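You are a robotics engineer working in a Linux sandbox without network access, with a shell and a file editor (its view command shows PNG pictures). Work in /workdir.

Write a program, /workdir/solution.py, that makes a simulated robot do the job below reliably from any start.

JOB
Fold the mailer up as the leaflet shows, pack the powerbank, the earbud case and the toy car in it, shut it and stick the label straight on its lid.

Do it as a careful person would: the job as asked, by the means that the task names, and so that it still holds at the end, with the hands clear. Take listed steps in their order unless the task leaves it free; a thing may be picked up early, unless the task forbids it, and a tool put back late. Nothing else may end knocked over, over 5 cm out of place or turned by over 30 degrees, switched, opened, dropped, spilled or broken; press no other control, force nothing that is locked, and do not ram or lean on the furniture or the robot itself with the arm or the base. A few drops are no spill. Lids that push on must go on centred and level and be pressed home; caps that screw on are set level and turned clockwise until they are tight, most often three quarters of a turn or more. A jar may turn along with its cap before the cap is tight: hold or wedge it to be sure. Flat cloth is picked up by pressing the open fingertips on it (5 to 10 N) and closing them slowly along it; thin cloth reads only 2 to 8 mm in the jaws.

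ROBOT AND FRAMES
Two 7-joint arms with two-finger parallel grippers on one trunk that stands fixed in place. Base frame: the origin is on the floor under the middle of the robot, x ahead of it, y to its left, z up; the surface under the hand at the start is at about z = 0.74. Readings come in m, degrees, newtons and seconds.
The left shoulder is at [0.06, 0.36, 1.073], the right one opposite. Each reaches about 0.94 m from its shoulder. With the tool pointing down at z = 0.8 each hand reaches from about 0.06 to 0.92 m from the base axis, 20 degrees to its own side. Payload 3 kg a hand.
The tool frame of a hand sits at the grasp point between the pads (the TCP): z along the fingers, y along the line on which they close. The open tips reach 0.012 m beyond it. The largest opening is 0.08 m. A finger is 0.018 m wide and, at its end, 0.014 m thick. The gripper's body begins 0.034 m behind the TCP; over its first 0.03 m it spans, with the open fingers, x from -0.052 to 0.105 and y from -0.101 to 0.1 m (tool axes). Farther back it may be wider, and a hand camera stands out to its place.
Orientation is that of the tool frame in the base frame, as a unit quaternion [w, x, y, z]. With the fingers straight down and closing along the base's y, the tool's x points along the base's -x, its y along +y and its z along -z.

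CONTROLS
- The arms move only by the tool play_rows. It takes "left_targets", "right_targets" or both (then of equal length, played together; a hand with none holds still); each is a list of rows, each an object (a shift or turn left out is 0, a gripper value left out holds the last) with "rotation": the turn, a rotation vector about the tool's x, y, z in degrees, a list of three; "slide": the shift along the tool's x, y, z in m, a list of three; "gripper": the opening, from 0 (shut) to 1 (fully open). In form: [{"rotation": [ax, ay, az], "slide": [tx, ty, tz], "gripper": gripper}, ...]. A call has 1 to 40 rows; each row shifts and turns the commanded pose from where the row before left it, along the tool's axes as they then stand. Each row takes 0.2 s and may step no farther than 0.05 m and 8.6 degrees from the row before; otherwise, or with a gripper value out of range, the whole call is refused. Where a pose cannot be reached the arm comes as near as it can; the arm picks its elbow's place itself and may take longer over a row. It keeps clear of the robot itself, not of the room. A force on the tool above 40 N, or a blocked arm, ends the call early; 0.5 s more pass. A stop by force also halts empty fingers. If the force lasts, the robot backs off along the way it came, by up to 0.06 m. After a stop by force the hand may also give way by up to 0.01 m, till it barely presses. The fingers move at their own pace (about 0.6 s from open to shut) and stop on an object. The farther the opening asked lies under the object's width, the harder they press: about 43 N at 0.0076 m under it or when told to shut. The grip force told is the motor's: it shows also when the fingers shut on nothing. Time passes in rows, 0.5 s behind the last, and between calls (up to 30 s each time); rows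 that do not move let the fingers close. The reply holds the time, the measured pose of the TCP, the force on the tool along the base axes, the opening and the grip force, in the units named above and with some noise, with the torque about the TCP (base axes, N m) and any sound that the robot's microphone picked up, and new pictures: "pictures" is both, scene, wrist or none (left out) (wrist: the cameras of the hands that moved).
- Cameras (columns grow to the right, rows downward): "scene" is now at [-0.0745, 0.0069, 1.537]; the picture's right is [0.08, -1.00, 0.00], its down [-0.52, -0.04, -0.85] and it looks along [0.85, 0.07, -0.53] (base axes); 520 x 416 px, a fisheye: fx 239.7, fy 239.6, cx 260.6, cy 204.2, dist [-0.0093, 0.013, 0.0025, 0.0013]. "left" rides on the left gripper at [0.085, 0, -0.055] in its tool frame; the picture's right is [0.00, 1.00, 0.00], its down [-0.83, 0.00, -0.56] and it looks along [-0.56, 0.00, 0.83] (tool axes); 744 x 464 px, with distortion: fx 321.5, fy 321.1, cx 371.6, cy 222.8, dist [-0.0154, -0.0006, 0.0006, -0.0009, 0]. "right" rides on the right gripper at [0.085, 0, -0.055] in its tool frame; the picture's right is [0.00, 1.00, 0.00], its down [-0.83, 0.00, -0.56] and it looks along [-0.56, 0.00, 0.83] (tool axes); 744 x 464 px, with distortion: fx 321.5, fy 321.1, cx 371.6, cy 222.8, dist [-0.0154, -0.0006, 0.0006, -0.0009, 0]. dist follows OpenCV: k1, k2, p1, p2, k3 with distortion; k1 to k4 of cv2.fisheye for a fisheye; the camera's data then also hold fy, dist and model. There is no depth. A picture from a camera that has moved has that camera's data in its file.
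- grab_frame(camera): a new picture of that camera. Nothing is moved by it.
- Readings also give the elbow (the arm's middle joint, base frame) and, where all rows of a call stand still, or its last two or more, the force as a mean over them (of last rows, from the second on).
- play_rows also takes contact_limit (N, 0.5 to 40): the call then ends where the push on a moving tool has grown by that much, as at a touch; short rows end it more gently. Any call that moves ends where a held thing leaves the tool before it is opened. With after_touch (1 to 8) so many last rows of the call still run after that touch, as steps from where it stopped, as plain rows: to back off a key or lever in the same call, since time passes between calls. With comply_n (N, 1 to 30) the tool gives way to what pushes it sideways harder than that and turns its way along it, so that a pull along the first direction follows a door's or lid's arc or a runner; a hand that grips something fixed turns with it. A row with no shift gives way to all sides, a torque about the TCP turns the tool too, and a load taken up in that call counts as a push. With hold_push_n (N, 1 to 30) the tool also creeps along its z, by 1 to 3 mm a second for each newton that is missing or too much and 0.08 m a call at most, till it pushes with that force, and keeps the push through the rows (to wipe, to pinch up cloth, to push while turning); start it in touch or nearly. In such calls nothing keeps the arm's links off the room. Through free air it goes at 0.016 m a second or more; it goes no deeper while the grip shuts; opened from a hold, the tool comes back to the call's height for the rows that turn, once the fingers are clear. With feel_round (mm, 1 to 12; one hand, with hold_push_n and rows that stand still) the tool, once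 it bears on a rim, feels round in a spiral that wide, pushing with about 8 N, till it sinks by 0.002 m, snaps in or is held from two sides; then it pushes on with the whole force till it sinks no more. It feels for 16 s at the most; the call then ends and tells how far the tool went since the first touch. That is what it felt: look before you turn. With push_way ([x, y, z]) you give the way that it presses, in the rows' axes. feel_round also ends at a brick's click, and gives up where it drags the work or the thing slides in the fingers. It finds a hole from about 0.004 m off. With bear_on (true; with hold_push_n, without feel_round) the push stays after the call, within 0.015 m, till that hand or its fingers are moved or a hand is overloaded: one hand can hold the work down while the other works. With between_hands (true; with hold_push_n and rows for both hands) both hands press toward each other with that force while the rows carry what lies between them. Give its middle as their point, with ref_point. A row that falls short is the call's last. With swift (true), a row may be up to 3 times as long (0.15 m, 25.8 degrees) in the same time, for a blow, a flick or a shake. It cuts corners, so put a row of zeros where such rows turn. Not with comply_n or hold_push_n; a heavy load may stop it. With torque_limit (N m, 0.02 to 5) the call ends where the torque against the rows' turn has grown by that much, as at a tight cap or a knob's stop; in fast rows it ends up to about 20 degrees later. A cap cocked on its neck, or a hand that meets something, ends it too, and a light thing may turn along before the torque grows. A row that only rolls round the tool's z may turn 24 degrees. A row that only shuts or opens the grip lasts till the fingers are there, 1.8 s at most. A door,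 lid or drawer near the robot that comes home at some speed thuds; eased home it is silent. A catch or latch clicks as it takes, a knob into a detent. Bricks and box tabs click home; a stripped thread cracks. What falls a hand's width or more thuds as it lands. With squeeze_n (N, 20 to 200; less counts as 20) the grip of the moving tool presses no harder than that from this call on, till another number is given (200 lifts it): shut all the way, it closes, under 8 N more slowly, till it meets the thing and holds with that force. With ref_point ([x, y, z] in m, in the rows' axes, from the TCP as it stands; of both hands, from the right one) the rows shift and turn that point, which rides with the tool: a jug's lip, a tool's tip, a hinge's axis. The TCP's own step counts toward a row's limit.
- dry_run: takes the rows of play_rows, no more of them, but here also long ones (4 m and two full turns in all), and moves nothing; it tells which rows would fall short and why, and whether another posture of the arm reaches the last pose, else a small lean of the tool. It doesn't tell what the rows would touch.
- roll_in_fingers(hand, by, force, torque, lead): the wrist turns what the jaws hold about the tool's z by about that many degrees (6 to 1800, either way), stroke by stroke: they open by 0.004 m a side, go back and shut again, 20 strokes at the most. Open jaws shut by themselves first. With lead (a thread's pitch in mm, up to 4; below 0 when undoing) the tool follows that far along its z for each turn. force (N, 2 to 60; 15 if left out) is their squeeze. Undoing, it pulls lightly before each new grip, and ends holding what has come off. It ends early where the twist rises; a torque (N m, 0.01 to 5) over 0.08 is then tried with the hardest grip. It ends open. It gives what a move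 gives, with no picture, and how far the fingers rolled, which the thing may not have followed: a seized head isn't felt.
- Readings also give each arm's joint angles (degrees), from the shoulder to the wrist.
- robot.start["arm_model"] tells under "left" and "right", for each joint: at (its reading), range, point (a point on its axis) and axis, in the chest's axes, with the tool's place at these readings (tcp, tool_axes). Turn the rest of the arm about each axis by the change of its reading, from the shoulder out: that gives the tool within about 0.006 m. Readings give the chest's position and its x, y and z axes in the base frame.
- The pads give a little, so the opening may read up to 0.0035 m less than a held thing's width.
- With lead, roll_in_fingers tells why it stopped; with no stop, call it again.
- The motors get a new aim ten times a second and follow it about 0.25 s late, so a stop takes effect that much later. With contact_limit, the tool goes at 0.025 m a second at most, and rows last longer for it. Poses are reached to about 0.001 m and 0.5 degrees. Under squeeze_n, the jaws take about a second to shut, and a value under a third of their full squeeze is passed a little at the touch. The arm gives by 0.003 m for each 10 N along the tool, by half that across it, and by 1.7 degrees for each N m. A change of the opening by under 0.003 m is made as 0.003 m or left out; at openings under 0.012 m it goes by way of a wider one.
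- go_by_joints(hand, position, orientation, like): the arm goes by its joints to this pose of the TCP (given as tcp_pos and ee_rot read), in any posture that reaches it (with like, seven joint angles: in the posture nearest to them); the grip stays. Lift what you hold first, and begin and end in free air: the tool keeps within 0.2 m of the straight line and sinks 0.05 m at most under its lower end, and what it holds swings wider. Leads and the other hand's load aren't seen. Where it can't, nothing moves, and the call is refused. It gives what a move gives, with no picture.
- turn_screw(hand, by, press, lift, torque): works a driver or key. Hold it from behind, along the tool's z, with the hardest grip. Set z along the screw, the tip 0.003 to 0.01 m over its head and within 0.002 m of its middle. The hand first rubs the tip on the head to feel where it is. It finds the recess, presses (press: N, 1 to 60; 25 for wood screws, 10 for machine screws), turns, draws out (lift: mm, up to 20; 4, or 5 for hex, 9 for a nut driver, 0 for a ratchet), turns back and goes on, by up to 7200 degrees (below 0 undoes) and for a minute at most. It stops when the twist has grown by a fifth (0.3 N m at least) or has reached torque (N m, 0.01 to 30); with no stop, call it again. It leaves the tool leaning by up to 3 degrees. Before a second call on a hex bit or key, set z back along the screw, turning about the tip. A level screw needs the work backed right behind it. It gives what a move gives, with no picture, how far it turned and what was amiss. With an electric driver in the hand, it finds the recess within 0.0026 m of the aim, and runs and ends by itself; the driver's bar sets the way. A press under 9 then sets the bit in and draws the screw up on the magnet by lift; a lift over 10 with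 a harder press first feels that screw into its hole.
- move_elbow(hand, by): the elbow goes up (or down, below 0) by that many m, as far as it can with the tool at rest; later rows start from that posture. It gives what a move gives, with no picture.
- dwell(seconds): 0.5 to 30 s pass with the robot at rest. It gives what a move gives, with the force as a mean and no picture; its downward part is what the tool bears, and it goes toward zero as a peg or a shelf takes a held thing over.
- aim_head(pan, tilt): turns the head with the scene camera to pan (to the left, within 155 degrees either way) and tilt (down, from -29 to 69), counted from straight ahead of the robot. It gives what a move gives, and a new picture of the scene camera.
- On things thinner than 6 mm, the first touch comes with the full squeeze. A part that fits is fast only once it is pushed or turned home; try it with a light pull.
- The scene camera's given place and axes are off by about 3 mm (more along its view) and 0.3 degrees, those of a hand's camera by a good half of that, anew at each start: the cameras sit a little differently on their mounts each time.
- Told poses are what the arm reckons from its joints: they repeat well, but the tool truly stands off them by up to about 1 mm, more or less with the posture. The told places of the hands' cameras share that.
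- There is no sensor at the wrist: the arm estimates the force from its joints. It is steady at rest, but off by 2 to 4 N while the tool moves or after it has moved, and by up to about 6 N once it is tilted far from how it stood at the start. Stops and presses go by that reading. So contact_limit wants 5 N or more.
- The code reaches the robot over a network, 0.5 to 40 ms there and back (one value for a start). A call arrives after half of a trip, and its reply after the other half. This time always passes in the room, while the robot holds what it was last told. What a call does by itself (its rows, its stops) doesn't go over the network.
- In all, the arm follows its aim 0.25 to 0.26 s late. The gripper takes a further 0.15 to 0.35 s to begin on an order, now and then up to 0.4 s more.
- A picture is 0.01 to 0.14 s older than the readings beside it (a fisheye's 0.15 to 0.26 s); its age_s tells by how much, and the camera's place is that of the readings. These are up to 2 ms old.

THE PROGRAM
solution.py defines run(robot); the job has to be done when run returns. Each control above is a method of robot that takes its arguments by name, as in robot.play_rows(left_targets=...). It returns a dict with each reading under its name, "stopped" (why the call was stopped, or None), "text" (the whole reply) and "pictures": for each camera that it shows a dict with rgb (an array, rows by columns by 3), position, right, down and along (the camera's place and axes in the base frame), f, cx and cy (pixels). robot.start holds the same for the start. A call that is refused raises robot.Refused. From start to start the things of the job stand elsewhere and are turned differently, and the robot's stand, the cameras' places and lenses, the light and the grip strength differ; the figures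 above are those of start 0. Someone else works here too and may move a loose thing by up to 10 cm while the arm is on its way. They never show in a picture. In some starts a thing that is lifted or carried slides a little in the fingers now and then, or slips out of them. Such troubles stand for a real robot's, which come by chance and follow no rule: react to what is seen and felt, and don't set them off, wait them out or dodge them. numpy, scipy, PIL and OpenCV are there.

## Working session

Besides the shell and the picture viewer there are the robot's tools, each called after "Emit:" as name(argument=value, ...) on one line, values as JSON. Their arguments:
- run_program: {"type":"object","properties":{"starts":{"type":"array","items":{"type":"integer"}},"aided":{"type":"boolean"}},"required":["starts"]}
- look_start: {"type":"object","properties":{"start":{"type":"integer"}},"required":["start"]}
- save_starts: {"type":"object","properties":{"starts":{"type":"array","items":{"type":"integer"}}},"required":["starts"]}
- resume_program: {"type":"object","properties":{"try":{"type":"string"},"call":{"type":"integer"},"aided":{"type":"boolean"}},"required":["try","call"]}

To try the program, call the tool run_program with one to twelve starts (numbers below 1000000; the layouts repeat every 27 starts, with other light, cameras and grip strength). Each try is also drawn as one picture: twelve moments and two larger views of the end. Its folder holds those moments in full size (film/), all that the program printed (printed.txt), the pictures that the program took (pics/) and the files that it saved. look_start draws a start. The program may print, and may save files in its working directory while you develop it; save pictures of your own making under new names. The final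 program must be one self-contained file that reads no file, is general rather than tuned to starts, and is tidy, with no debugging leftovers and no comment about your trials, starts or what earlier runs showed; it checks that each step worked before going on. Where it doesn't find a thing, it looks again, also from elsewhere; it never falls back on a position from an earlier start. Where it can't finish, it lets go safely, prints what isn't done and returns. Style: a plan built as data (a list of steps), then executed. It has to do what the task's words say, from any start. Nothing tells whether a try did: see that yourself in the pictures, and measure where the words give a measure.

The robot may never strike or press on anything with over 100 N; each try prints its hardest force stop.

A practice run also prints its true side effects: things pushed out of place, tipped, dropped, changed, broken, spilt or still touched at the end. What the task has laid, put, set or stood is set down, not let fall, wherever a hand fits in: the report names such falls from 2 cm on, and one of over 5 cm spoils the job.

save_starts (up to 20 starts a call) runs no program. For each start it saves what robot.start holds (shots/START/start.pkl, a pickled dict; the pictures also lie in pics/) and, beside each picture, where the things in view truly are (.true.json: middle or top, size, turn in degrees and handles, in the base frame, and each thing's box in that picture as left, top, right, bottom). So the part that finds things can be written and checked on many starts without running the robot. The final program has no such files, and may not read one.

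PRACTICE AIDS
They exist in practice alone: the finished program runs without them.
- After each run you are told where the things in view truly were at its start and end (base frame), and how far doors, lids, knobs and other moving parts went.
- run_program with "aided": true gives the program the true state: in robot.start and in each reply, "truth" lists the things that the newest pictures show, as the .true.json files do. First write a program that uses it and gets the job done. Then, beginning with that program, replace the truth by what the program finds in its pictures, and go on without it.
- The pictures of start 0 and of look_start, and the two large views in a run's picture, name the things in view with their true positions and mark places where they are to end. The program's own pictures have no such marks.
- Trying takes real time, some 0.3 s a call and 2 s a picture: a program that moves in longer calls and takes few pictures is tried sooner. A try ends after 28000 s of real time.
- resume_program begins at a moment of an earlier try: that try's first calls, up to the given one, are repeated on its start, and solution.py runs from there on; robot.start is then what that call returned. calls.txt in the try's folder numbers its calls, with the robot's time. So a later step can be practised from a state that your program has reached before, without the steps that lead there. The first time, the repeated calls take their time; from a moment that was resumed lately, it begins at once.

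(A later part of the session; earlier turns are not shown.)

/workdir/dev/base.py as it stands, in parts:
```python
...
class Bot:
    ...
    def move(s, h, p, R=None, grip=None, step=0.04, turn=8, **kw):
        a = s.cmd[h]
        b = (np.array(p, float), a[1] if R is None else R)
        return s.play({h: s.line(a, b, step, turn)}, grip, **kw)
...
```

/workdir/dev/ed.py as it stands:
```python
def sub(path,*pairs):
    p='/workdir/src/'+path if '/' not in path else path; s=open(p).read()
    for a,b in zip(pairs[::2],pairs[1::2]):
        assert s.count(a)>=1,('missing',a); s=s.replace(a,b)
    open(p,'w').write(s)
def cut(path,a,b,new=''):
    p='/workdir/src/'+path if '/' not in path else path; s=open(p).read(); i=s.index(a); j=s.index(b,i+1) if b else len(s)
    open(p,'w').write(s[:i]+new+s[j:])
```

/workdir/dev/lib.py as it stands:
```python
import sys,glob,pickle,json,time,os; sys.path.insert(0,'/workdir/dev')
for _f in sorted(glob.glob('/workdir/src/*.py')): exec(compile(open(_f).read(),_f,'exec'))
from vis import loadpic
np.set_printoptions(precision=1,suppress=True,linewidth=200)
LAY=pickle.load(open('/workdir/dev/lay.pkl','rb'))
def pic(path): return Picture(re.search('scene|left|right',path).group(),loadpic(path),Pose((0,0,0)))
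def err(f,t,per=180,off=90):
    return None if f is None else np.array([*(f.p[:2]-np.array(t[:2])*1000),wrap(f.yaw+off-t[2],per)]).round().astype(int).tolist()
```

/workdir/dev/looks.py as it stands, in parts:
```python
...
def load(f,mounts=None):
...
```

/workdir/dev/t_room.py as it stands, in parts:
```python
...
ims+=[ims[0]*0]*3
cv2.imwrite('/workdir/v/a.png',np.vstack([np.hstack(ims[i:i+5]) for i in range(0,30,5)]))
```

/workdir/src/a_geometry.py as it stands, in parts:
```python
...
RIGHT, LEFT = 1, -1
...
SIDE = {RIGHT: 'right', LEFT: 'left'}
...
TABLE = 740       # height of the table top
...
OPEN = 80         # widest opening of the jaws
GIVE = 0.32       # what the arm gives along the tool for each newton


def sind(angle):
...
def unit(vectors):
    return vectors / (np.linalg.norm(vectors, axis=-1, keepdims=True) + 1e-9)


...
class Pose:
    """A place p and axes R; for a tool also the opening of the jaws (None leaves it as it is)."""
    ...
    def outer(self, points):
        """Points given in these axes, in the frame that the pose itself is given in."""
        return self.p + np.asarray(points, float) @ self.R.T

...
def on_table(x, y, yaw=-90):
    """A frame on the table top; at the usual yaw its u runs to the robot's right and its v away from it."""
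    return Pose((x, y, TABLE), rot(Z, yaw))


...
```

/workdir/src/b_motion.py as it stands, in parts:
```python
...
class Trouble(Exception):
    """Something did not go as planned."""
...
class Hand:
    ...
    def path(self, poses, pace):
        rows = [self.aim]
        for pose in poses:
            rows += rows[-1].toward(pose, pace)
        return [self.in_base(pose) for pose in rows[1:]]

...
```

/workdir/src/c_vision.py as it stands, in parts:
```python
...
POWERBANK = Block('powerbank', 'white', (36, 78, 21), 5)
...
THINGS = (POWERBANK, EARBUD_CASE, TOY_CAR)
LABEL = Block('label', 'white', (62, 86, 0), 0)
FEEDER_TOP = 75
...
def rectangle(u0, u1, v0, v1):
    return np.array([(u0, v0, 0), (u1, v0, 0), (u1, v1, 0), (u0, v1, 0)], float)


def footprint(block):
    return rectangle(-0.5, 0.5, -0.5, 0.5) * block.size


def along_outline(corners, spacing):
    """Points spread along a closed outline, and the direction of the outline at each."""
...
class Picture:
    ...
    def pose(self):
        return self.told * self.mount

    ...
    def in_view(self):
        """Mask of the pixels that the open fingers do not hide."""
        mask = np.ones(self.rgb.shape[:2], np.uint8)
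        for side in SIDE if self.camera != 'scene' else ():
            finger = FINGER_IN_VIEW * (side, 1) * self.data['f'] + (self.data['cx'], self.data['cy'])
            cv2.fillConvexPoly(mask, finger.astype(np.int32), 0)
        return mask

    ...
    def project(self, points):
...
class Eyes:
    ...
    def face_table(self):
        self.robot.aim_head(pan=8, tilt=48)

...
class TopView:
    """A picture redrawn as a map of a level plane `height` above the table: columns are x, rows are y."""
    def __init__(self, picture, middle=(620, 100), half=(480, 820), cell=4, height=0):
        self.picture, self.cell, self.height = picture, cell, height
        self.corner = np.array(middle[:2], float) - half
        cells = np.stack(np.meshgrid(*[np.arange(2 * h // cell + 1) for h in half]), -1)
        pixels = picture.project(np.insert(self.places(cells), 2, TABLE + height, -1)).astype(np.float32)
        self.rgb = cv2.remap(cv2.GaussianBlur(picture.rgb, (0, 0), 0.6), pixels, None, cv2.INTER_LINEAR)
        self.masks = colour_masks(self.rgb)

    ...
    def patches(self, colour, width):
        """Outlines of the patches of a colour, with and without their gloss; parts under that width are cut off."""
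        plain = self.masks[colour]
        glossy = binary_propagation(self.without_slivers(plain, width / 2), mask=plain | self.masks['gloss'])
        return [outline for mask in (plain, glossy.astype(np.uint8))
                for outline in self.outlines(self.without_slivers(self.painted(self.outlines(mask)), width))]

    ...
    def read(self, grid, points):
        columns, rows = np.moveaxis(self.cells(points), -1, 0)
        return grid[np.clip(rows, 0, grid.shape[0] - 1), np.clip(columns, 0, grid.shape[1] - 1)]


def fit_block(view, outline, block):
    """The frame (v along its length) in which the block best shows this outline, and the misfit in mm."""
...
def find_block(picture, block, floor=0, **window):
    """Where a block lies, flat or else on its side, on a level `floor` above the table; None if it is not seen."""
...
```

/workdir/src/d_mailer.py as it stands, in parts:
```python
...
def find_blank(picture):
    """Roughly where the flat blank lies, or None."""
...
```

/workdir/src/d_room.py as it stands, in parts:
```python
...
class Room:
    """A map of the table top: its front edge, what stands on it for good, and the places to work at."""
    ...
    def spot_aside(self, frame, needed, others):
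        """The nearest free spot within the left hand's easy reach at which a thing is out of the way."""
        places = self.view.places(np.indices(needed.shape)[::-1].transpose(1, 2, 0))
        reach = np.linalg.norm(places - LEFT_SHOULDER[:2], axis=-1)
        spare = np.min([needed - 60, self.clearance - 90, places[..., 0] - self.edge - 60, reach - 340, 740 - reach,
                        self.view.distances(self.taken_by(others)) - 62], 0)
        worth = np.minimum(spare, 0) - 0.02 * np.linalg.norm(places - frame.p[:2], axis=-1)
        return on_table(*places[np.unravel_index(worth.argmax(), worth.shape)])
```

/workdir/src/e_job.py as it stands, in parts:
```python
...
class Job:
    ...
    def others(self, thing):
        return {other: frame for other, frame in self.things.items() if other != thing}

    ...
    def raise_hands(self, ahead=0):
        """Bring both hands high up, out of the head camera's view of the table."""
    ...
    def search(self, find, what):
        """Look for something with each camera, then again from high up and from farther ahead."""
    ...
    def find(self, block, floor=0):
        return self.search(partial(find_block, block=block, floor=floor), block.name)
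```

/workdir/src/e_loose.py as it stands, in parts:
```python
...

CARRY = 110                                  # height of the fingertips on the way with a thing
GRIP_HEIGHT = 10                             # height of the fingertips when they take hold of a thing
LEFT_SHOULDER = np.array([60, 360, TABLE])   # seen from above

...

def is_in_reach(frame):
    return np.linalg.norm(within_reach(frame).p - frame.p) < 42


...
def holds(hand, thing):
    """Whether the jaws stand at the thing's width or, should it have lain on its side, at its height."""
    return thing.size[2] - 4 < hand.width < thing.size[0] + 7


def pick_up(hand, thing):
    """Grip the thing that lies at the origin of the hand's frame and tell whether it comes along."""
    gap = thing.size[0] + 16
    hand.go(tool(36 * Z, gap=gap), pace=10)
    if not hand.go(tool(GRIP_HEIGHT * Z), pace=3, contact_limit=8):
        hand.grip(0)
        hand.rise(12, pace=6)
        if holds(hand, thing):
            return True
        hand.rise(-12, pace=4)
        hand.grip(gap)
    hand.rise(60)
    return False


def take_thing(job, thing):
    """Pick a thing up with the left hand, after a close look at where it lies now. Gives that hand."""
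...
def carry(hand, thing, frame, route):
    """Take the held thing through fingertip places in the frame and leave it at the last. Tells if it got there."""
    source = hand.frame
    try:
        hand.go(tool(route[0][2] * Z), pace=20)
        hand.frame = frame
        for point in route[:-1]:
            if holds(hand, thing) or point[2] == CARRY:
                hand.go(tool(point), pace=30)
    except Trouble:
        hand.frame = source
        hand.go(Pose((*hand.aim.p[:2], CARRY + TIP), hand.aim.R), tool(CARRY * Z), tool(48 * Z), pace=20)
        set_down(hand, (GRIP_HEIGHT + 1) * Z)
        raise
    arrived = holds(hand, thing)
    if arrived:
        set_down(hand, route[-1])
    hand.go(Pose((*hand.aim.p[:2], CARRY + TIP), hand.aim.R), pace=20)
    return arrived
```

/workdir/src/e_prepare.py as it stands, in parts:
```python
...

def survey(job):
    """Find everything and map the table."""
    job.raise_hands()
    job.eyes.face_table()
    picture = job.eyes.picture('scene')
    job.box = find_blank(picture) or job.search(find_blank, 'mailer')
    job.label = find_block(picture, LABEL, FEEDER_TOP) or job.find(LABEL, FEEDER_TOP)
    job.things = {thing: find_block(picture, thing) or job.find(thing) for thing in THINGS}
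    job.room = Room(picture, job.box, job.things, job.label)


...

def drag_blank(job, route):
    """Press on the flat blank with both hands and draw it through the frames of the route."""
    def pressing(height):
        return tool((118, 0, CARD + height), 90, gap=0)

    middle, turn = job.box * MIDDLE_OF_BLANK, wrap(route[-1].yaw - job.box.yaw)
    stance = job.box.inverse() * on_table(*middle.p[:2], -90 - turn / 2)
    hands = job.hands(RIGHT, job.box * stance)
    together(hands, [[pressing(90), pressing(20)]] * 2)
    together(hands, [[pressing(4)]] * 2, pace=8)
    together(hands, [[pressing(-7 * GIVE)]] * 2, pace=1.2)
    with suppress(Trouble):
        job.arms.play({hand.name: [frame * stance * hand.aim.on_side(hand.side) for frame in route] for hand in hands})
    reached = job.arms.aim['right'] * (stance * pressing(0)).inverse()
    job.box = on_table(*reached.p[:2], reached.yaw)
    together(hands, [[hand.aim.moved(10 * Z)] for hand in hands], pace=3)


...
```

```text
truly, at the start (base frame, m): mailer middle [0.572, -0.004, 0.741], turned -86.0 degrees; powerbank middle [0.679, 0.257, 0.75], turned 172.0 degrees; mailer inside top [0.576, -0.004, 0.743], turned -86.0 degrees; earbud case middle [0.557, 0.29, 0.751], turned 6.0 degrees; toy car middle [0.818, 0.319, 0.752], turned -8.0 degrees; label middle [0.737, -0.409, 0.815], turned -51.0 degrees; mailer right front ear middle [0.491, -0.136, 0.741], turned to -0.0 degrees (shut 90.0, open 0.0); mailer right outer wall middle [0.581, -0.139, 0.741], turned to -0.0 degrees (shut 90.0, open 0.0); mailer right wall top middle [0.583, -0.173, 0.741], turned to 0.0 degrees (shut 90.0, open 0.0); mailer right inner wall middle [0.586, -0.208, 0.741], turned to 0.0 degrees (shut 90.0, open 0.0);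 mailer front wall middle [0.482, -0.01, 0.741], turned to -0.0 degrees (shut 90.0, open 0.0); mailer right back ear middle [0.669, -0.124, 0.741], turned to 0.0 degrees (shut 90.0, open 0.0); mailer left inner wall middle [0.558, 0.2, 0.741], turned to 0.0 degrees (shut 90.0, open 0.0); mailer left wall top middle [0.56, 0.166, 0.741], turned to 0.0 degrees (shut 90.0, open 0.0); mailer back wall middle [0.662, 0.002, 0.741], turned to -0.0 degrees (shut 90.0, open 0.0); mailer left outer wall middle [0.562, 0.131, 0.741], turned to -0.0 degrees (shut 90.0, open 0.0)
truly, at the end (base frame, m): label middle [0.537, 0.014, 0.804], turned -88.0 degrees; mailer right wall top middle [0.541, -0.085, 0.805], turned to 80.8 degrees (shut 90.0, open 0.0); mailer left wall top middle [0.532, 0.115, 0.805], turned to 89.8 degrees (shut 90.0, open 0.0); mailer left outer wall middle [0.532, 0.118, 0.773], turned to 89.6 degrees (shut 90.0, open 0.0); mailer right outer wall middle [0.541, -0.088, 0.773], turned to 89.6 degrees (shut 90.0, open 0.0); mailer left lid wing middle [0.533, 0.107, 0.779], turned to 89.0 degrees (shut 90.0, open 0.0); mailer right lid wing middle [0.541, -0.077, 0.779], turned to 89.1 degrees (shut 90.0, open 0.0); mailer right inner wall middle [0.54, -0.081, 0.775], turned to 98.5 degrees (shut 90.0, open 0.0); mailer left inner wall middle [0.532, 0.111, 0.774], turned to 89.5 degrees (shut 90.0, open 0.0); mailer lid middle [0.537, 0.015, 0.802], turned to 91.5 degrees (shut 90.0, open 0.0); mailer front wall middle [0.477, 0.012, 0.773], turned to 89.4 degrees (shut 90.0, open 0.0); mailer tuck flap middle [0.48, 0.013, 0.772], turned to 88.1 degrees (shut 90.0, open 0.0); mailer back wall middle [0.595, 0.017, 0.773], turned to 90.8 degrees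 (shut 90.0, open 0.0); label feeder middle [0.767, -0.384, 0.777], turned -51.0 degrees
truly, parts that move: mailer right front ear turns from 90 (shut) to 0 (open) degrees: -0 at the start, -2.7 to 172 on the way, 89.5 at the end; mailer right outer wall turns from 90 (shut) to 0 (open) degrees: -0 at the start, -0.4 to 90.9 on the way, 89.6 at the end; mailer right wall top turns from 90 (shut) to 0 (open) degrees: 0 at the start, -0.2 to 89.4 on the way, 80.8 at the end; mailer right inner wall turns from 90 (shut) to 0 (open) degrees: 0 at the start, 0 to 109.3 on the way, 98.5 at the end; mailer front wall turns from 90 (shut) to 0 (open) degrees: -0 at the start, -0.3 to 137.6 on the way, 89.4 at the end; mailer right back ear turns from 90 (shut) to 0 (open) degrees: 0 at the start, -3.8 to 170.2 on the way, 89.5 at the end; mailer left inner wall turns from 90 (shut) to 0 (open) degrees: 0 at the start, 0 to 109 on the way, 89.5 at the end; mailer left wall top turns from 90 (shut) to 0 (open) degrees: 0 at the start, -0.2 to 98.1 on the way, 89.8 at the end

start 2019: the program ran to its end; ended at 902 s after 451 calls; force stops 0; side effects: none; picture: runs/074_start2019/film.png
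truly, at the start (base frame, m): mailer middle [0.516, -0.044, 0.741], turned -103.0 degrees; powerbank middle [0.708, 0.167, 0.75], turned 153.0 degrees; mailer inside top [0.52, -0.045, 0.743], turned -103.0 degrees; earbud case middle [0.394, 0.207, 0.751], turned -119.0 degrees; toy car middle [0.567, 0.254, 0.752], turned -64.0 degrees; label middle [0.696, -0.432, 0.815], turned -56.0 degrees; mailer right outer wall middle [0.486, -0.176, 0.741], turned to -0.0 degrees (shut 90.0, open 0.0); mailer right back ear middle [0.575, -0.187, 0.741], turned to 0.0 degrees (shut 90.0, open 0.0); mailer right wall top middle [0.478, -0.21, 0.741], turned to 0.0 degrees (shut 90.0, open 0.0); mailer right inner wall middle [0.47, -0.243, 0.741], turned to 0.0 degrees (shut 90.0, open 0.0); mailer left inner wall middle [0.561, 0.155, 0.741], turned to 0.0 degrees (shut 90.0, open 0.0); mailer back wall middle [0.604, -0.064, 0.741], turned to -0.0 degrees (shut 90.0, open 0.0); mailer right front ear middle [0.401, -0.147, 0.741], turned to -0.0 degrees (shut 90.0, open 0.0); mailer right lid wing middle [0.666, -0.197, 0.741], turned to 0.0 degrees (shut 90.0, open 0.0); mailer left wall top middle [0.553, 0.121, 0.741], turned to 0.0 degrees (shut 90.0, open 0.0); mailer left outer wall middle [0.546, 0.088, 0.741], turned to -0.0 degrees (shut 90.0, open 0.0)
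truly, at the end (base frame, m): label middle [0.53, 0.018, 0.804], turned -91.0 degrees; mailer right wall top middle [0.527, -0.083, 0.805], turned to 82.0 degrees (shut 90.0, open 0.0); mailer left wall top middle [0.53, 0.117, 0.805], turned to 88.3 degrees (shut 90.0, open 0.0); mailer right outer wall middle [0.527, -0.086, 0.773], turned to 89.6 degrees (shut 90.0, open 0.0); mailer left outer wall middle [0.53, 0.121, 0.773], turned to 89.6 degrees (shut 90.0, open 0.0); mailer right lid wing middle [0.528, -0.075, 0.779], turned to 89.0 degrees (shut 90.0, open 0.0); mailer left lid wing middle [0.531, 0.109, 0.779], turned to 89.0 degrees (shut 90.0, open 0.0); mailer right inner wall middle [0.527, -0.079, 0.774], turned to 97.3 degrees (shut 90.0, open 0.0); mailer left inner wall middle [0.53, 0.113, 0.774], turned to 91.0 degrees (shut 90.0, open 0.0); mailer lid middle [0.53, 0.017, 0.802], turned to 91.5 degrees (shut 90.0, open 0.0); mailer front wall middle [0.47, 0.018, 0.773], turned to 89.4 degrees (shut 90.0, open 0.0); mailer tuck flap middle [0.473, 0.018, 0.772], turned to 88.1 degrees (shut 90.0, open 0.0); mailer back wall middle [0.587, 0.016, 0.773], turned to 90.8 degrees (shut 90.0, open 0.0); label feeder middle [0.729, -0.41, 0.777], turned -56.0 degrees
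truly, parts that move: mailer right outer wall turns from 90 (shut) to 0 (open) degrees: -0 at the start, -0 to 90.5 on the way, 89.6 at the end; mailer right back ear turns from 90 (shut) to 0 (open) degrees: 0 at the start, -3.9 to 172 on the way, 89.5 at the end; mailer right wall top turns from 90 (shut) to 0 (open) degrees: 0 at the start, -0.2 to 92.7 on the way, 82 at the end; mailer right inner wall turns from 90 (shut) to 0 (open) degrees: 0 at the start, 0 to 108.6 on the way, 97.3 at the end; mailer left inner wall turns from 90 (shut) to 0 (open) degrees: 0 at the start, 0 to 109.2 on the way, 91 at the end; mailer back wall turns from 90 (shut) to 0 (open) degrees: -0 at the start, -0 to 91.2 on the way, 90.8 at the end; mailer right front ear turns from 90 (shut) to 0 (open) degrees: -0 at the start, -3.5 to 172 on the way, 89.5 at the end; mailer right lid wing turns from 90 (shut) to 0 (open) degrees: 0 at the start, 0 to 99.4 on the way, 89 at the end

start 2024: the program ran to its end; ended at 964 s after 471 calls; force stops 0; side effects: none; picture: runs/074_start2024/film.png
truly, at the start (base frame, m): mailer middle [0.612, 0.125, 0.741], turned -34.0 degrees; powerbank middle [0.374, 0.274, 0.75], turned 65.0 degrees; mailer inside top [0.614, 0.128, 0.743], turned -34.0 degrees; earbud case middle [0.441, 0.397, 0.751], turned 175.0 degrees; toy car middle [0.596, 0.441, 0.752], turned 82.0 degrees; label middle [0.537, -0.22, 0.815], turned -111.0 degrees; mailer front wall middle [0.562, 0.049, 0.741], turned to 0.0 degrees (shut 90.0, open 0.0); label feeder middle [0.575, -0.234, 0.777], turned -111.0 degrees; mailer right front ear middle [0.668, -0.02, 0.741], turned to -0.0 degrees (shut 90.0, open 0.0); mailer left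 lid wing middle [0.616, 0.338, 0.741], turned to 0.0 degrees (shut 90.0, open 0.0); mailer left front ear middle [0.458, 0.12, 0.741], turned to -0.0 degrees (shut 90.0, open 0.0); mailer left back ear middle [0.556, 0.269, 0.741], turned to 0.0 degrees (shut 90.0, open 0.0); mailer right outer wall middle [0.725, 0.05, 0.741], turned to -0.0 degrees (shut 90.0, open 0.0); mailer left inner wall middle [0.442, 0.238, 0.741], turned to 0.0 degrees (shut 90.0, open 0.0); mailer left wall top middle [0.471, 0.219, 0.741], turned to 0.0 degrees (shut 90.0, open 0.0); mailer right wall top middle [0.754, 0.03, 0.741], turned to 0.0 degrees (shut 90.0, open 0.0)
truly, at the end (base frame, m): label middle [0.507, 0.202, 0.804], turned -94.0 degrees; mailer left wall top middle [0.51, 0.307, 0.805], turned to 88.4 degrees (shut 90.0, open 0.0); mailer right wall top middle [0.506, 0.106, 0.805], turned to 81.6 degrees (shut 90.0, open 0.0); mailer left outer wall middle [0.51, 0.31, 0.773], turned to 89.6 degrees (shut 90.0, open 0.0); mailer right outer wall middle [0.506, 0.103, 0.773], turned to 89.6 degrees (shut 90.0, open 0.0); mailer left lid wing middle [0.511, 0.299, 0.779], turned to 89.0 degrees (shut 90.0, open 0.0); mailer left inner wall middle [0.51, 0.303, 0.774], turned to 91.0 degrees (shut 90.0, open 0.0); mailer right lid wing middle [0.507, 0.114, 0.779], turned to 89.0 degrees (shut 90.0, open 0.0); mailer right inner wall middle [0.506, 0.11, 0.775], turned to 97.7 degrees (shut 90.0, open 0.0); mailer lid middle [0.509, 0.206, 0.802], turned to 91.5 degrees (shut 90.0, open 0.0); mailer front wall middle [0.449, 0.207, 0.773], turned to 89.4 degrees (shut 90.0, open 0.0); mailer tuck flap middle [0.452, 0.207, 0.772], turned to 88.1 degrees (shut 90.0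, open 0.0); mailer back wall middle [0.567, 0.205, 0.773], turned to 90.8 degrees (shut 90.0, open 0.0); label feeder middle [0.575, -0.234, 0.777], turned -111.0 degrees
truly, parts that move: mailer front wall turns from 90 (shut) to 0 (open) degrees: 0 at the start, 0 to 136.9 on the way, 89.4 at the end; mailer right front ear turns from 90 (shut) to 0 (open) degrees: -0 at the start, -2 to 172 on the way, 89.5 at the end; mailer left lid wing turns from 90 (shut) to 0 (open) degrees: 0 at the start, -0.8 to 98.5 on the way, 89 at the end; mailer left front ear turns from 90 (shut) to 0 (open) degrees: -0 at the start, -2 to 172 on the way, 89.5 at the end; mailer left back ear turns from 90 (shut) to 0 (open) degrees: 0 at the start, -1.2 to 172 on the way, 89.5 at the end; mailer right outer wall turns from 90 (shut) to 0 (open) degrees: -0 at the start, -0 to 91 on the way, 89.6 at the end; mailer left inner wall turns from 90 (shut) to 0 (open) degrees: 0 at the start, 0 to 109 on the way, 91 at the end; mailer left wall top turns from 90 (shut) to 0 (open) degrees: 0 at the start, -0.2 to 98.3 on the way, 88.4 at the end
```

```bash
cd /workdir && ./sum | cut -c1-230
```

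```text
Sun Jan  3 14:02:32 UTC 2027
## 074_start1999 | press the label on call 411 t824 | err [-0.3 -0.1] [0.9 1.2 0.6] q 0.7 
## 074_start2001 | press the label on call 418 t848 | err [-0.1 -0.6] [0.8 2.  0.7] q 0.58 
## 074_start2003 | press the label on call 432 t881 | err [0.8 0.8] [1.8 2.5 0.5] q 0.8 
  [shut the lid call 383 ] ! 388 ['row 22 (right hand): the held thing left the tool]
## 074_start2005 | pack the powerbank call 278 t586 | err [  7.5 -59.1] [ 34.1 274.8   2.2] q 0.1 Gave up (stopped in row 12 (left hand): the force on the tool passed its limit at 47 N (th
  [lay the blank square a] ! 36 ['heard: thud']
  [pack the powerbank cal] TROUBLE call 293 the powerbank is not to be seen [('pack', 1444), ('take_thing', 990), ('find', 890)] r [293.7 130.  347.2] l [255.7 127.6 346.5]
  [pack the powerbank cal] ! 316 ['left hand out of reach, approached as far as the arm can: row 13 (row 13: the arm would meet the other arm; short by 0.014 m and 1.0 degrees)']
  [pack the powerbank cal] TROUBLE call 316 a pose is out of reach [('pack', 1444), ('take_thing', 986), ('go', 257)] r [292.8 131.3 346.6] l [-164.3   85.4  129. ]
  [pack the powerbank cal] ! 343 ['row 12 (left hand): passed its limit at 47 N ]
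  [pack the powerbank cal] TROUBLE call 344 row 12 (left hand): passed its limit at 47 N (the readings are from after the [('pack', 1444), ('take_thing', 986), ('go', 257)] r [297.7  -1.9 264.3] l [-94.2  50.7 254.3]
## 074_start2007 | peel the label off call 388 t810 | err [-0.5 -0.2] [1.4 1.1 0.5] q 0.74 Gave up (a pose is out of reach). Not done: peel the label off; lay the label on the lid;
  [peel the label off cal] ! 389 ['right hand out of reach, approached as far as the arm can: row 14 (row 14: the arm is stretched; short by 0.01 m and 1.0 degrees)']
  [peel the label off cal] TROUBLE call 389 a pose is out of reach [('peel_label', 1630), ('see_label', 1593), ('go', 257)] r [369.1 289.9 192. ] l [218.7 -15.5 201.4]
  [peel the label off cal] ! 391 ['right hand out of reach, approached as far as the arm can: row 3 (row 3: the arm is stretched; short by 0.006 m and 0.0 degrees)']
  [peel the label off cal] ! 395 ['right hand out of reach, approached as far as the arm can: row 14 (row 14: the arm is stretched; short by 0.01 m and 1.0 degrees)']
  [peel the label off cal] TROUBLE call 395 a pose is out of reach [('peel_label', 1630), ('see_label', 1593), ('go', 257)] r [367.9 290.5 192. ] l [220.6 -17.1 201.3]
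  [peel the label off cal] ! 397 ['right hand out of reach, approached as far as the arm can: row 3 (row 3: the arm is stretched; short by 0.006 m and 0.0 degrees)']
  [peel the label off cal] ! 401 ['right hand out of reach, approached as far as the arm can: row 14 (row 14: the arm is stretched; short by 0.013 m and 1.0 degrees)']
  [peel the label off cal] TROUBLE call 401 a pose is out of reach [('peel_label', 1630), ('see_label', 1593), ('go', 257)] r [369.  290.9 193.7] l [220.1 -16.5 201.2]
  [peel the label off cal] ! 403 ['right hand out of reach, approached as far as the arm can: row 4 (row 4: the arm is stretched; short by 0.006 m and 0.0 degrees)']
## 074_start2011 | press the label on call 418 t846 | err [-0.8 -0. ] [1.5 2.1 0.6] q 0.74 
  [clear the work area ca] ! 19 ["row 7 (left hand): changed by as much as was askeds line, as far along as the tool got"]
## 074_start2014 | press the label on call 432 t887 | err [-0.1  0.4] [0.8 1.1 0.6] q 0.65 
  [shut the lid call 382 ] ! 387 ['row 22 (right hand): the held thing left the tool]
## 074_start2017 | press the label on call 406 t821 | err [-1.2 -0.8] [2.2 2.7 0.7] q 0.61 
  [shut the lid call 357 ] ! 363 ['row 1 (right hand): the held thing left the tool]
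## 074_start2019 | press the label on call 435 t877 | err [ 0.3 -0.2] [1.2 1.7 0.9] q 0.6 
  [pack the powerbank cal] ! 271 ['heard: thud', 'row 7 (left hand): the held thing left the tool]
## 074_start2020 | press the label on call 442 t907 | err [0.1 0.4] [0.7 1.7 0.5] q 0.84 
## 074_start2022 | press the label on call 481 t965 | err [ 0.2 -0.9] [1.1 2.6 0.8] q 0.74 
  [pack the earbud case c] ! 332 ['row 5 (left hand): the held thing left the tool]
## 074_start2024 | press the label on call 455 t939 | err [-1.  -0.6] [1.9 2.1 0.5] q 0.79 
  [clear the work area ca] ! 20 ["row 28 (left hand): changed by as much as was askeds line, as far along as the tool got"]
  [clear the work area ca] ! 56 ['row 6 (left hand): the held thing left the tool]
```

```bash
cd /workdir && cat src/i_label.py; head -14 runs/074_start2005/log.txt | cut -c1-200; python3 - <<'EOF'
import pickle,glob,numpy as np
for f in sorted(glob.glob('/workdir/runs/074_start2005/state*.pkl'))[:4]:
    s=pickle.load(open(f,'rb')); print(f[-8:],{k:v[0][:2].round() for k,v in s['things'].items()})
EOF
```

```text
# ----------------------------------------------------------------------------------------- labelling

LID_TOP = 63.4
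LABEL_PLACE = 1                                       # v of the label's middle on the lid
SHOWN_AT = np.array([0, -10, 150])                    # where the fingertips show the label to the other hand
PEELING_POSTURES = ((-60, 45, 72, 122, -47, 72, 30), (-50, 35, 60, 125, -40, 70, 20), (-70, 54, 83, 120, -54, 74, 40))


def at_label(v, w, gap=0, pitch=-45):
    """Jaws that point ahead and down, one above the other."""
    return tool((0, v, w), 90, pitch=pitch, gap=gap)


def on_label(u, v, height):
    """Shut fingers that come down on the lid from behind and outside."""
    point = np.array([u, v, LID_TOP + height])
    return tool(point, 90, 30, at=(9, 0, TIP), gap=0).turned(point, Z, 40)


def see_label(job):
    """Measure the label on the feeder from close above."""
    for _ in range(3):
        hand = job.hand(RIGHT, on_table(*job.label.p[:2]))
        hand.go(tool((0, 30, 260), gap=OPEN), tool((0, 30, 170), pitch=10))
        picture = job.eyes.picture('right')
        seen = find_block(picture, LABEL, FEEDER_TOP, middle=job.label.p, half=(170, 170), cell=1)
        seen = seen and refine_label(picture, seen.moved(FEEDER_TOP * Z))
        job.label = on_table(*seen.p[:2], seen.yaw) if seen else job.find(LABEL, FEEDER_TOP)
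        if seen:
            return
    raise Trouble('the label is not to be seen on the feeder')


def swing_elbow_out(hand, way):
    """Put the arm in a posture from which it can follow this way."""
    for posture in PEELING_POSTURES:
        with suppress(Trouble):
            hand.swing(hand.aim, posture)
            if hand.can_reach(way):
                return
    raise Trouble('the feeder is out of reach')


def see_held_label(job):
    """Hold the label over the box and measure with the other hand's camera how it hangs in the fingers."""
    hand, helper = job.hands(RIGHT)
    expected = job.box * Pose(SHOWN_AT + 27 * Y).turned(SHOWN_AT, X, -50)
    views = [on_label(*place).opened(OPEN) for place in ((120, 110, 90), (130, 130, 115), (145, 95, 100))]
    helper.go(views[0])
    hand.go(at_label(-10, 175), at_label(*SHOWN_AT[1:]), pace=25)
    for view in views:
        helper.go(view)
        label = refine_label(job.eyes.picture('left'), expected, (16, 8, 4, 3), hanging=True)
        if label:
            return job.box.inverse() * label
    raise Trouble('the label is not in the fingers')


def peel_label(job):
    """Pinch the end of the label that juts out of the feeder, lift it off and bring it to the box."""
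    see_label(job)
    hand = job.hand(RIGHT, job.label)
    approach = [at_label(0, 150, 34, -25), at_label(-30, 115, 34), at_label(-40, 89, 34)]
    astride, lifted = at_label(-28, 78, 30), at_label(30, 175)
    swing_elbow_out(hand, [*approach, astride, lifted, job.label.inverse() * job.box * at_label(-10, 175)])
    hand.go(*approach, pace=20)
    hand.go(astride, pace=5)
    hand.go(*[at_label(v, w, gap) for v, w, gap in ((-26, 81, 16), (-26, 81, 16), (-24, 85, 12), (-22.5, 88, 8))])
    hand.grip(4)
    hand.grip(0)
    hand.go(at_label(-22, 95), at_label(-20, 110), pace=3)
    hand.go(lifted, pace=12)
    job.measure(job.angles, cameras=('left',))
    job.held_label = see_held_label(job)


def lay_label(job):
    """Touch the label's far edge down on the lid and roll it on toward the fingers."""
    def rolled(slope):
        far_edge = np.array([0, LABEL_PLACE + 43, LID_TOP + 1.1])
        reach = 43 - tips[1] - 2.3 * ((48 - slope) / 38) ** 2
        return straight.moved(far_edge + reach * np.array([0, -cosd(slope), sind(slope)]) - SHOWN_AT)

    hand, helper = job.hands(RIGHT)
    label, job.held_label = job.held_label, None
    if not label:
        raise Trouble('the label has left the fingers')
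    tips = label.inner(SHOWN_AT)
    straight = hand.aim.turned(SHOWN_AT, label.R[:, 2], np.degrees(np.arcsin(label.R[0, 1]))).moved(tips[0] * X)
    hand.go(rolled(48).moved(12 * Z), pace=8)
    hand.follow(rolled, sweep(48, 9, 3), pace=3)
    helper.go(on_label(60, 70, 50), on_label(18, LABEL_PLACE + 30, 8), pace=15)
    helper.go(on_label(18, LABEL_PLACE + 30, -3.5), pace=1.2)
    hand.go(*[rolled(9).moved(gap / 2 * np.array([0, cosd(45), sind(45)])).opened(gap) for gap in (8, 14, 20, 20, 20)])
    start = hand.aim
    hand.go(start.moved((0, -7, 3)), start.moved((0, -37, 6)), pace=2)
    hand.go(start.moved((0, -47, 34)), start.moved((120, -40, 110)), pace=20)
    helper.rise(20, pace=5)


def press_label(job):
    """Press the label on along its whole length."""
    hand = job.hand(LEFT)
    for v in (30, 0, -30):
        def over(height):
            return tool((0, LABEL_PLACE + v, LID_TOP + height), gap=20)

        hand.go(over(25))
        hand.go(over(5), pace=6)
        hand.go(over(-4.5), pace=1.2)
        hand.go(over(25), pace=6)


def check_label(job):
    for camera in SIDE.values():
        picture = job.eyes.picture(camera)
        label = refine_label(picture, job.box * Pose((0, LABEL_PLACE, LID_TOP)), (12, 6, 3))
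        if label and abs(wrap(label.yaw - job.box.yaw)) < 5:
            return
    raise Trouble('the label does not lie flat and straight on the lid')


== survey the table call 0 t0
    edge 412.0 [502.  18.] [490.  42.] [520.  18.] [668. -76.] 112
== clear the work area call 3 t3
    seen (669.9 -77.7 111.9)  q0.95
      err -0.1 3.3 -0.1
== lay the blank square at the edge call 31 t42
  ! 36 play_rows ['heard: thud']
    seen (583.1 29.4 155.1)  q0.85
      err -0.9 3.4 0.1
    seen (575.8 33.8 -165.0)  q0.89
      err -0.2 3.8 0.0
    seen (562.6 28.9 -141.5)  q0.87
      err -0.4 2.9 -0.5
    seen (513.3 26.0 -98.6)  q0.89
0000.pkl {}
0003.pkl {'powerbank': array([516.,  83.]), 'earbud case': array([705., 215.]), 'toy car': array([669., 314.])}
0031.pkl {'powerbank': array([812., 477.]), 'earbud case': array([788., 316.]), 'toy car': array([692., 348.])}
0078.pkl {'powerbank': array([812., 477.]), 'earbud case': array([788., 316.]), 'toy car': array([692., 348.])}
```

View /workdir/runs/074_start2005/film.png

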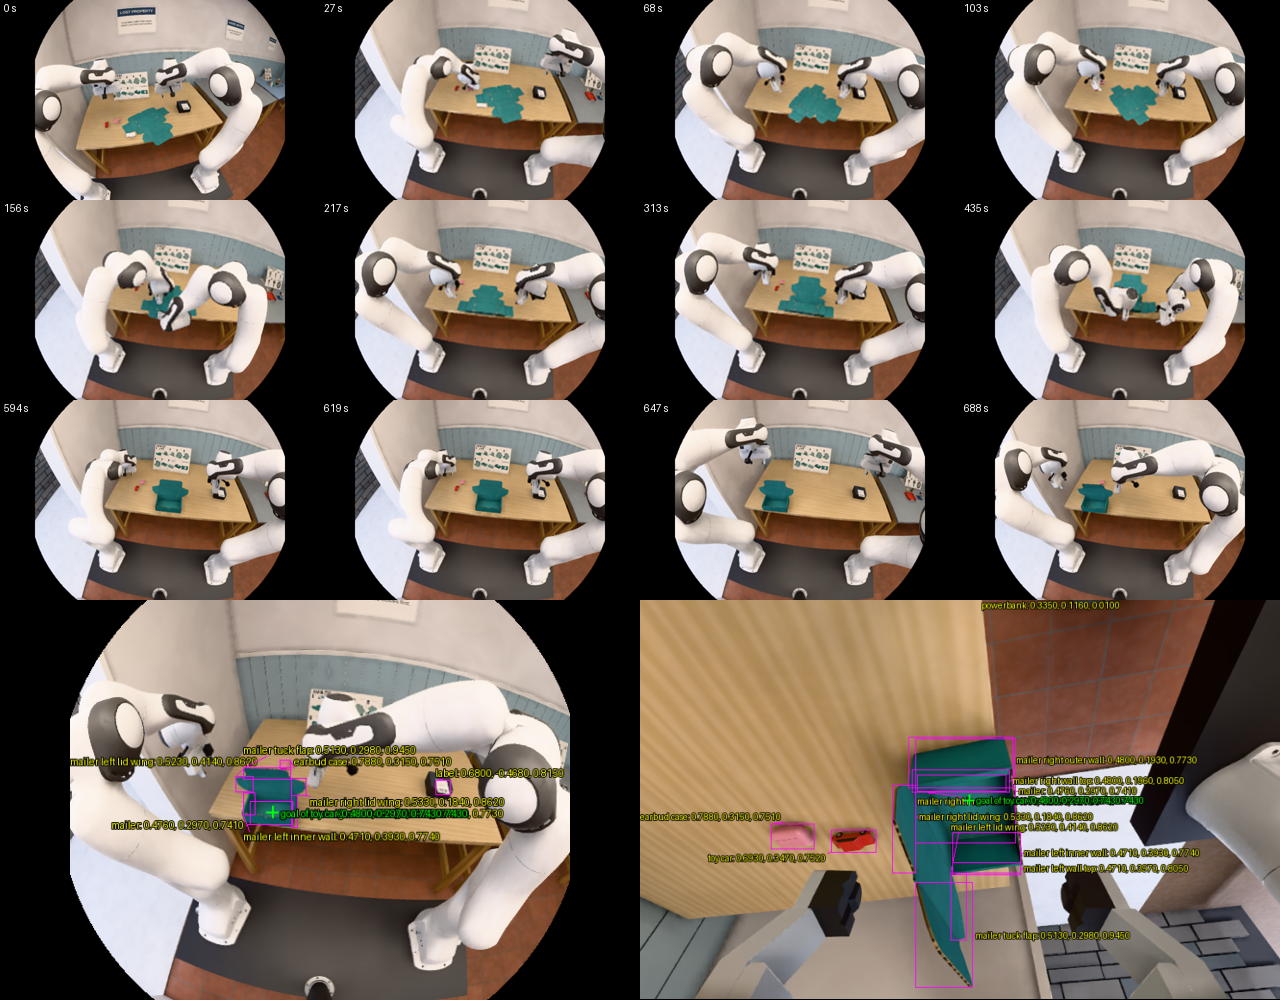

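```bash
cd /workdir && cat > dev/t.py <<'EOF'
from lib import *
ims=[]
def cands(picture, block, **window):
    view = TopView(picture, height=block.size[2] / 2, **window); width, length = block.size[:2]; out=[]
    ring = along_outline(rectangle(-width / 2 - 22, width / 2 + 22, -length / 2 - 22, length / 2 + 22), 5)[0]
    for outline, size in product(view.patches(block.colour, width / 3), [block.size, block.size[::-1]]):
        frame, misfit = fit_block(view, outline, block._replace(size=size)); misfit += 2 * (size != block.size)
        g=view.read(view.masks['wood'] | view.masks['teal'], frame.outer(ring)).mean()
        if misfit<5+view.cell/2 and g>.45: out.append((frame,misfit,g,size))
    return out
for f in sorted(glob.glob('/workdir/runs/074_start2005/pics/*.png')):
    n=int(os.path.basename(f)[:3])
    if 40<n<335: continue
    p=pic(f); w=dict(middle=p.pose.p+(85,0,0),half=(190,190),cell=1) if n<40 and 'left' in f else {}
    c=cands(p,POWERBANK,**w)
    if c:
        print(f[-14:],[(x.p[:2].round().tolist(),round(float(m),1),round(float(g),2),s[0]) for x,m,g,s in c])
        im=p.data['rgb'][...,::-1].copy()
        for x,*_ in c: cv2.polylines(im,[p.project(x.outer(footprint(POWERBANK))+10*Z).astype(np.int32)],True,(0,0,255),1)
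        ims.append(cv2.resize(im,(520,325)))
ims+= [ims[0]*0]*(-len(ims)%3)
cv2.imwrite('/workdir/v/a.png',np.vstack([np.hstack(ims[i:i+3]) for i in range(0,len(ims),3)]))
EOF
python3 dev/t.py
```

```text
/000_scene.png [([519.0, 82.0], 4.1, 0.96, 36), ([519.0, 82.0], 6.6, 0.96, 21), ([519.0, 82.0], 4.1, 0.96, 36), ([519.0, 82.0], 6.6, 0.96, 21)]
/002_scene.png [([515.0, 84.0], 3.9, 0.95, 36), ([515.0, 84.0], 6.4, 0.94, 21), ([515.0, 84.0], 3.9, 0.95, 36), ([515.0, 84.0], 6.4, 0.94, 21)]
/003_scene.png [([516.0, 83.0], 3.9, 0.95, 36), ([515.0, 83.0], 6.3, 0.96, 21), ([516.0, 83.0], 3.9, 0.95, 36), ([515.0, 83.0], 6.3, 0.96, 21)]
/037_right.png [([508.0, 87.0], 2.2, 0.95, 36), ([508.0, 87.0], 2.2, 0.95, 36)]
/338_right.png [([1068.0, -597.0], 6.8, 0.57, 36), ([1068.0, -597.0], 6.8, 0.57, 36)]
/360_right.png [([1066.0, -596.0], 6.2, 0.56, 36), ([1066.0, -596.0], 6.2, 0.56, 36)]
/385_right.png [([1067.0, -599.0], 6.8, 0.57, 36), ([1067.0, -599.0], 6.8, 0.57, 36)]
```

View /workdir/v/a.png

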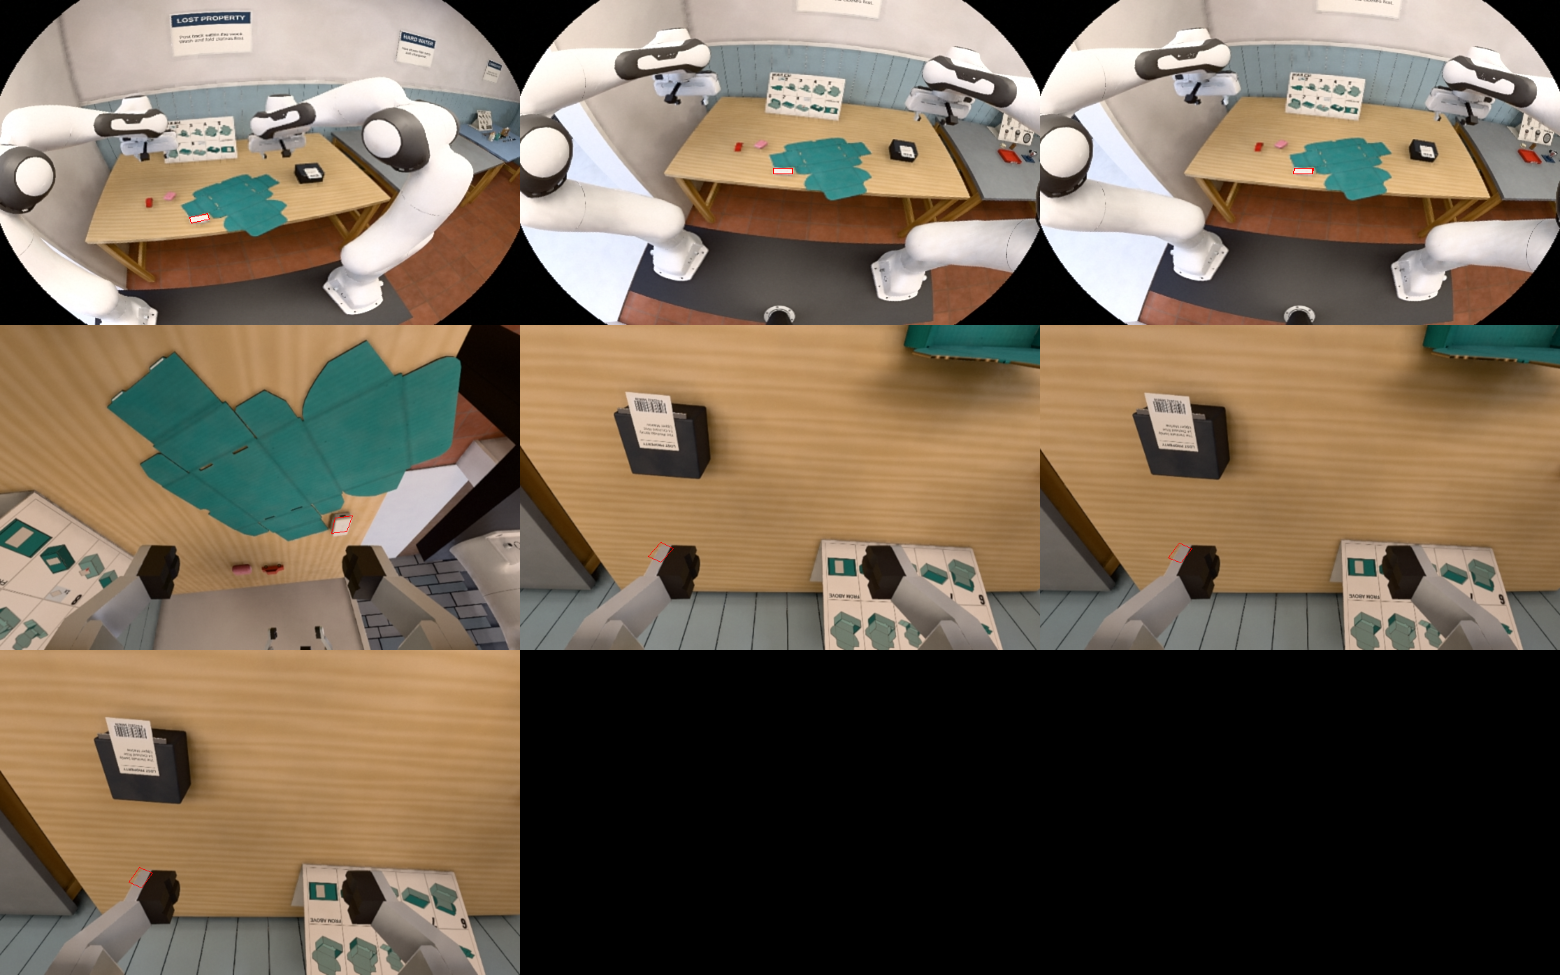

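```bash
cd /workdir && python3 - <<'EOF'
import sys; sys.path.insert(0,'dev')
from ed import *
sub('c_vision.py',"""        self.rgb = cv2.remap(cv2.GaussianBlur(picture.rgb, (0, 0), 0.6), pixels, None, cv2.INTER_LINEAR)
""","""        smooth = cv2.GaussianBlur(picture.rgb, (0, 0), 0.6) * picture.in_view[..., None]
        self.rgb = cv2.remap(smooth, pixels, None, cv2.INTER_LINEAR)
""")
cut('e_loose.py',"LEFT_SHOULDER = ","def is_in_reach",'''

def within_reach(frame, side=LEFT, farthest=752):
    """The frame, shifted if need be to where the upright hand has room to move."""
    out = frame.p - SHOULDER[side]
    return Pose(SHOULDER[side] + unit(out) * np.clip(np.linalg.norm(out), 350, farthest), frame.R)


''')
sub('e_loose.py',"CARRY = 110                                  #","CARRY = 110        #","GRIP_HEIGHT = 10                             #","GRIP_HEIGHT = 10   #")
sub('a_geometry.py',"GIVE = 0.32       # what the arm gives along the tool for each newton\n","GIVE = 0.32       # what the arm gives along the tool for each newton\nSHOULDER = {side: np.array([60, -360 * side, TABLE]) for side in SIDE}   # seen from above\n")
sub('d_room.py',"LEFT_SHOULDER[:2]","SHOULDER[LEFT][:2]")
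sub('i_label.py',"job.hand(RIGHT, on_table(*job.label.p[:2]))","job.hand(RIGHT, within_reach(on_table(*job.label.p[:2]), RIGHT, 680))")
cut('e_prepare.py',"def survey(job)","def drag_blank",'''def find_things(job):
    """Find the things to be packed, with the hands out of the way. Gives the picture of the table."""
    job.raise_hands()
    picture = job.eyes.picture('scene')
    job.things = {thing: find_block(picture, thing) or job.find(thing) for thing in THINGS}
    return picture


def survey(job):
    """Find everything and map the table."""
    job.eyes.face_table()
    picture = find_things(job)
    job.box = find_blank(picture) or job.search(find_blank, 'mailer')
    job.label = find_block(picture, LABEL, FEEDER_TOP) or job.find(LABEL, FEEDER_TOP)
    job.room = Room(picture, job.box, job.things, job.label)


def clear_work_area(job):
    """Set aside those things that the blank or the hands would run into."""
    def room_left(thing):
        return job.room.view.read(needed, job.things[thing].outer(footprint(thing))).min()

    needed = job.room.needed(job.box)
    for _ in range(8):
        in_the_way = [thing for thing in THINGS if room_left(thing) < 15]
        if not in_the_way:
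            return
        thing = max(in_the_way, key=room_left)
        hand = take_thing(job, thing)
        spot = job.room.spot_aside(hand.frame, needed, job.others(thing))
        carry(hand, thing, spot, [(0, 0, 48), (0, 0, 24), (0, 0, GRIP_HEIGHT + 1)])
        find_things(job)
    raise Trouble('things keep getting in the way')


''')
sub('e_loose.py','''and leave it at the last. Tells if it got there."""''','''and, unless it slips out, leave it at the last."""''',
"""    arrived = holds(hand, thing)
    if arrived:
""","""    if holds(hand, thing):
""","""pace=20)
    return arrived
""","""pace=20)
""")
import pickle,numpy as np
L=pickle.load(open('dev/lay.pkl','rb'))
print(sorted(int(1000*np.hypot(l['label'][0]-.06,l['label'][1]+.36)) for l in L.values()))
print(sorted(int(l['label'][2]) for l in L.values()))
print(sorted(int(1000*l['label'][1]) for l in L.values()))
print(sorted(int(1000*(l['label'][0]-l['edge'])) for l in L.values()))
print(sorted(int(1000*l['edge']) for l in L.values()))
EOF
head -12 src/e_loose.py
```

```text
[381, 408, 465, 497, 501, 513, 513, 519, 530, 552, 560, 565, 578, 614, 628, 629, 640, 647, 651, 653, 657, 662, 664, 671, 675, 678, 733]
[-127, -122, -118, -115, -114, -111, -111, -106, -106, -99, -97, -96, -96, -96, -95, -94, -90, -85, -81, -77, -72, -68, -60, -58, -58, -56, -51]
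[-468, -459, -444, -432, -424, -410, -409, -400, -397, -383, -382, -378, -372, -365, -358, -353, -345, -343, -330, -315, -298, -296, -261, -261, -248, -220, -200]
[153, 162, 208, 217, 227, 247, 248, 257, 265, 268, 277, 287, 296, 305, 314, 318, 325, 338, 350, 351, 352, 359, 360, 362, 370, 374, 386]
[261, 265, 267, 269, 271, 273, 309, 315, 315, 321, 321, 323, 359, 361, 361, 363, 365, 365, 367, 367, 369, 407, 407, 411, 415, 417, 459]
# -------------------------------------------------------------------------- handling the loose things

CARRY = 110        # height of the fingertips on the way with a thing
GRIP_HEIGHT = 10   # height of the fingertips when they take hold of a thing


def within_reach(frame, side=LEFT, farthest=752):
    """The frame, shifted if need be to where the upright hand has room to move."""
    out = frame.p - SHOULDER[side]
    return Pose(SHOULDER[side] + unit(out) * np.clip(np.linalg.norm(out), 350, farthest), frame.R)
```

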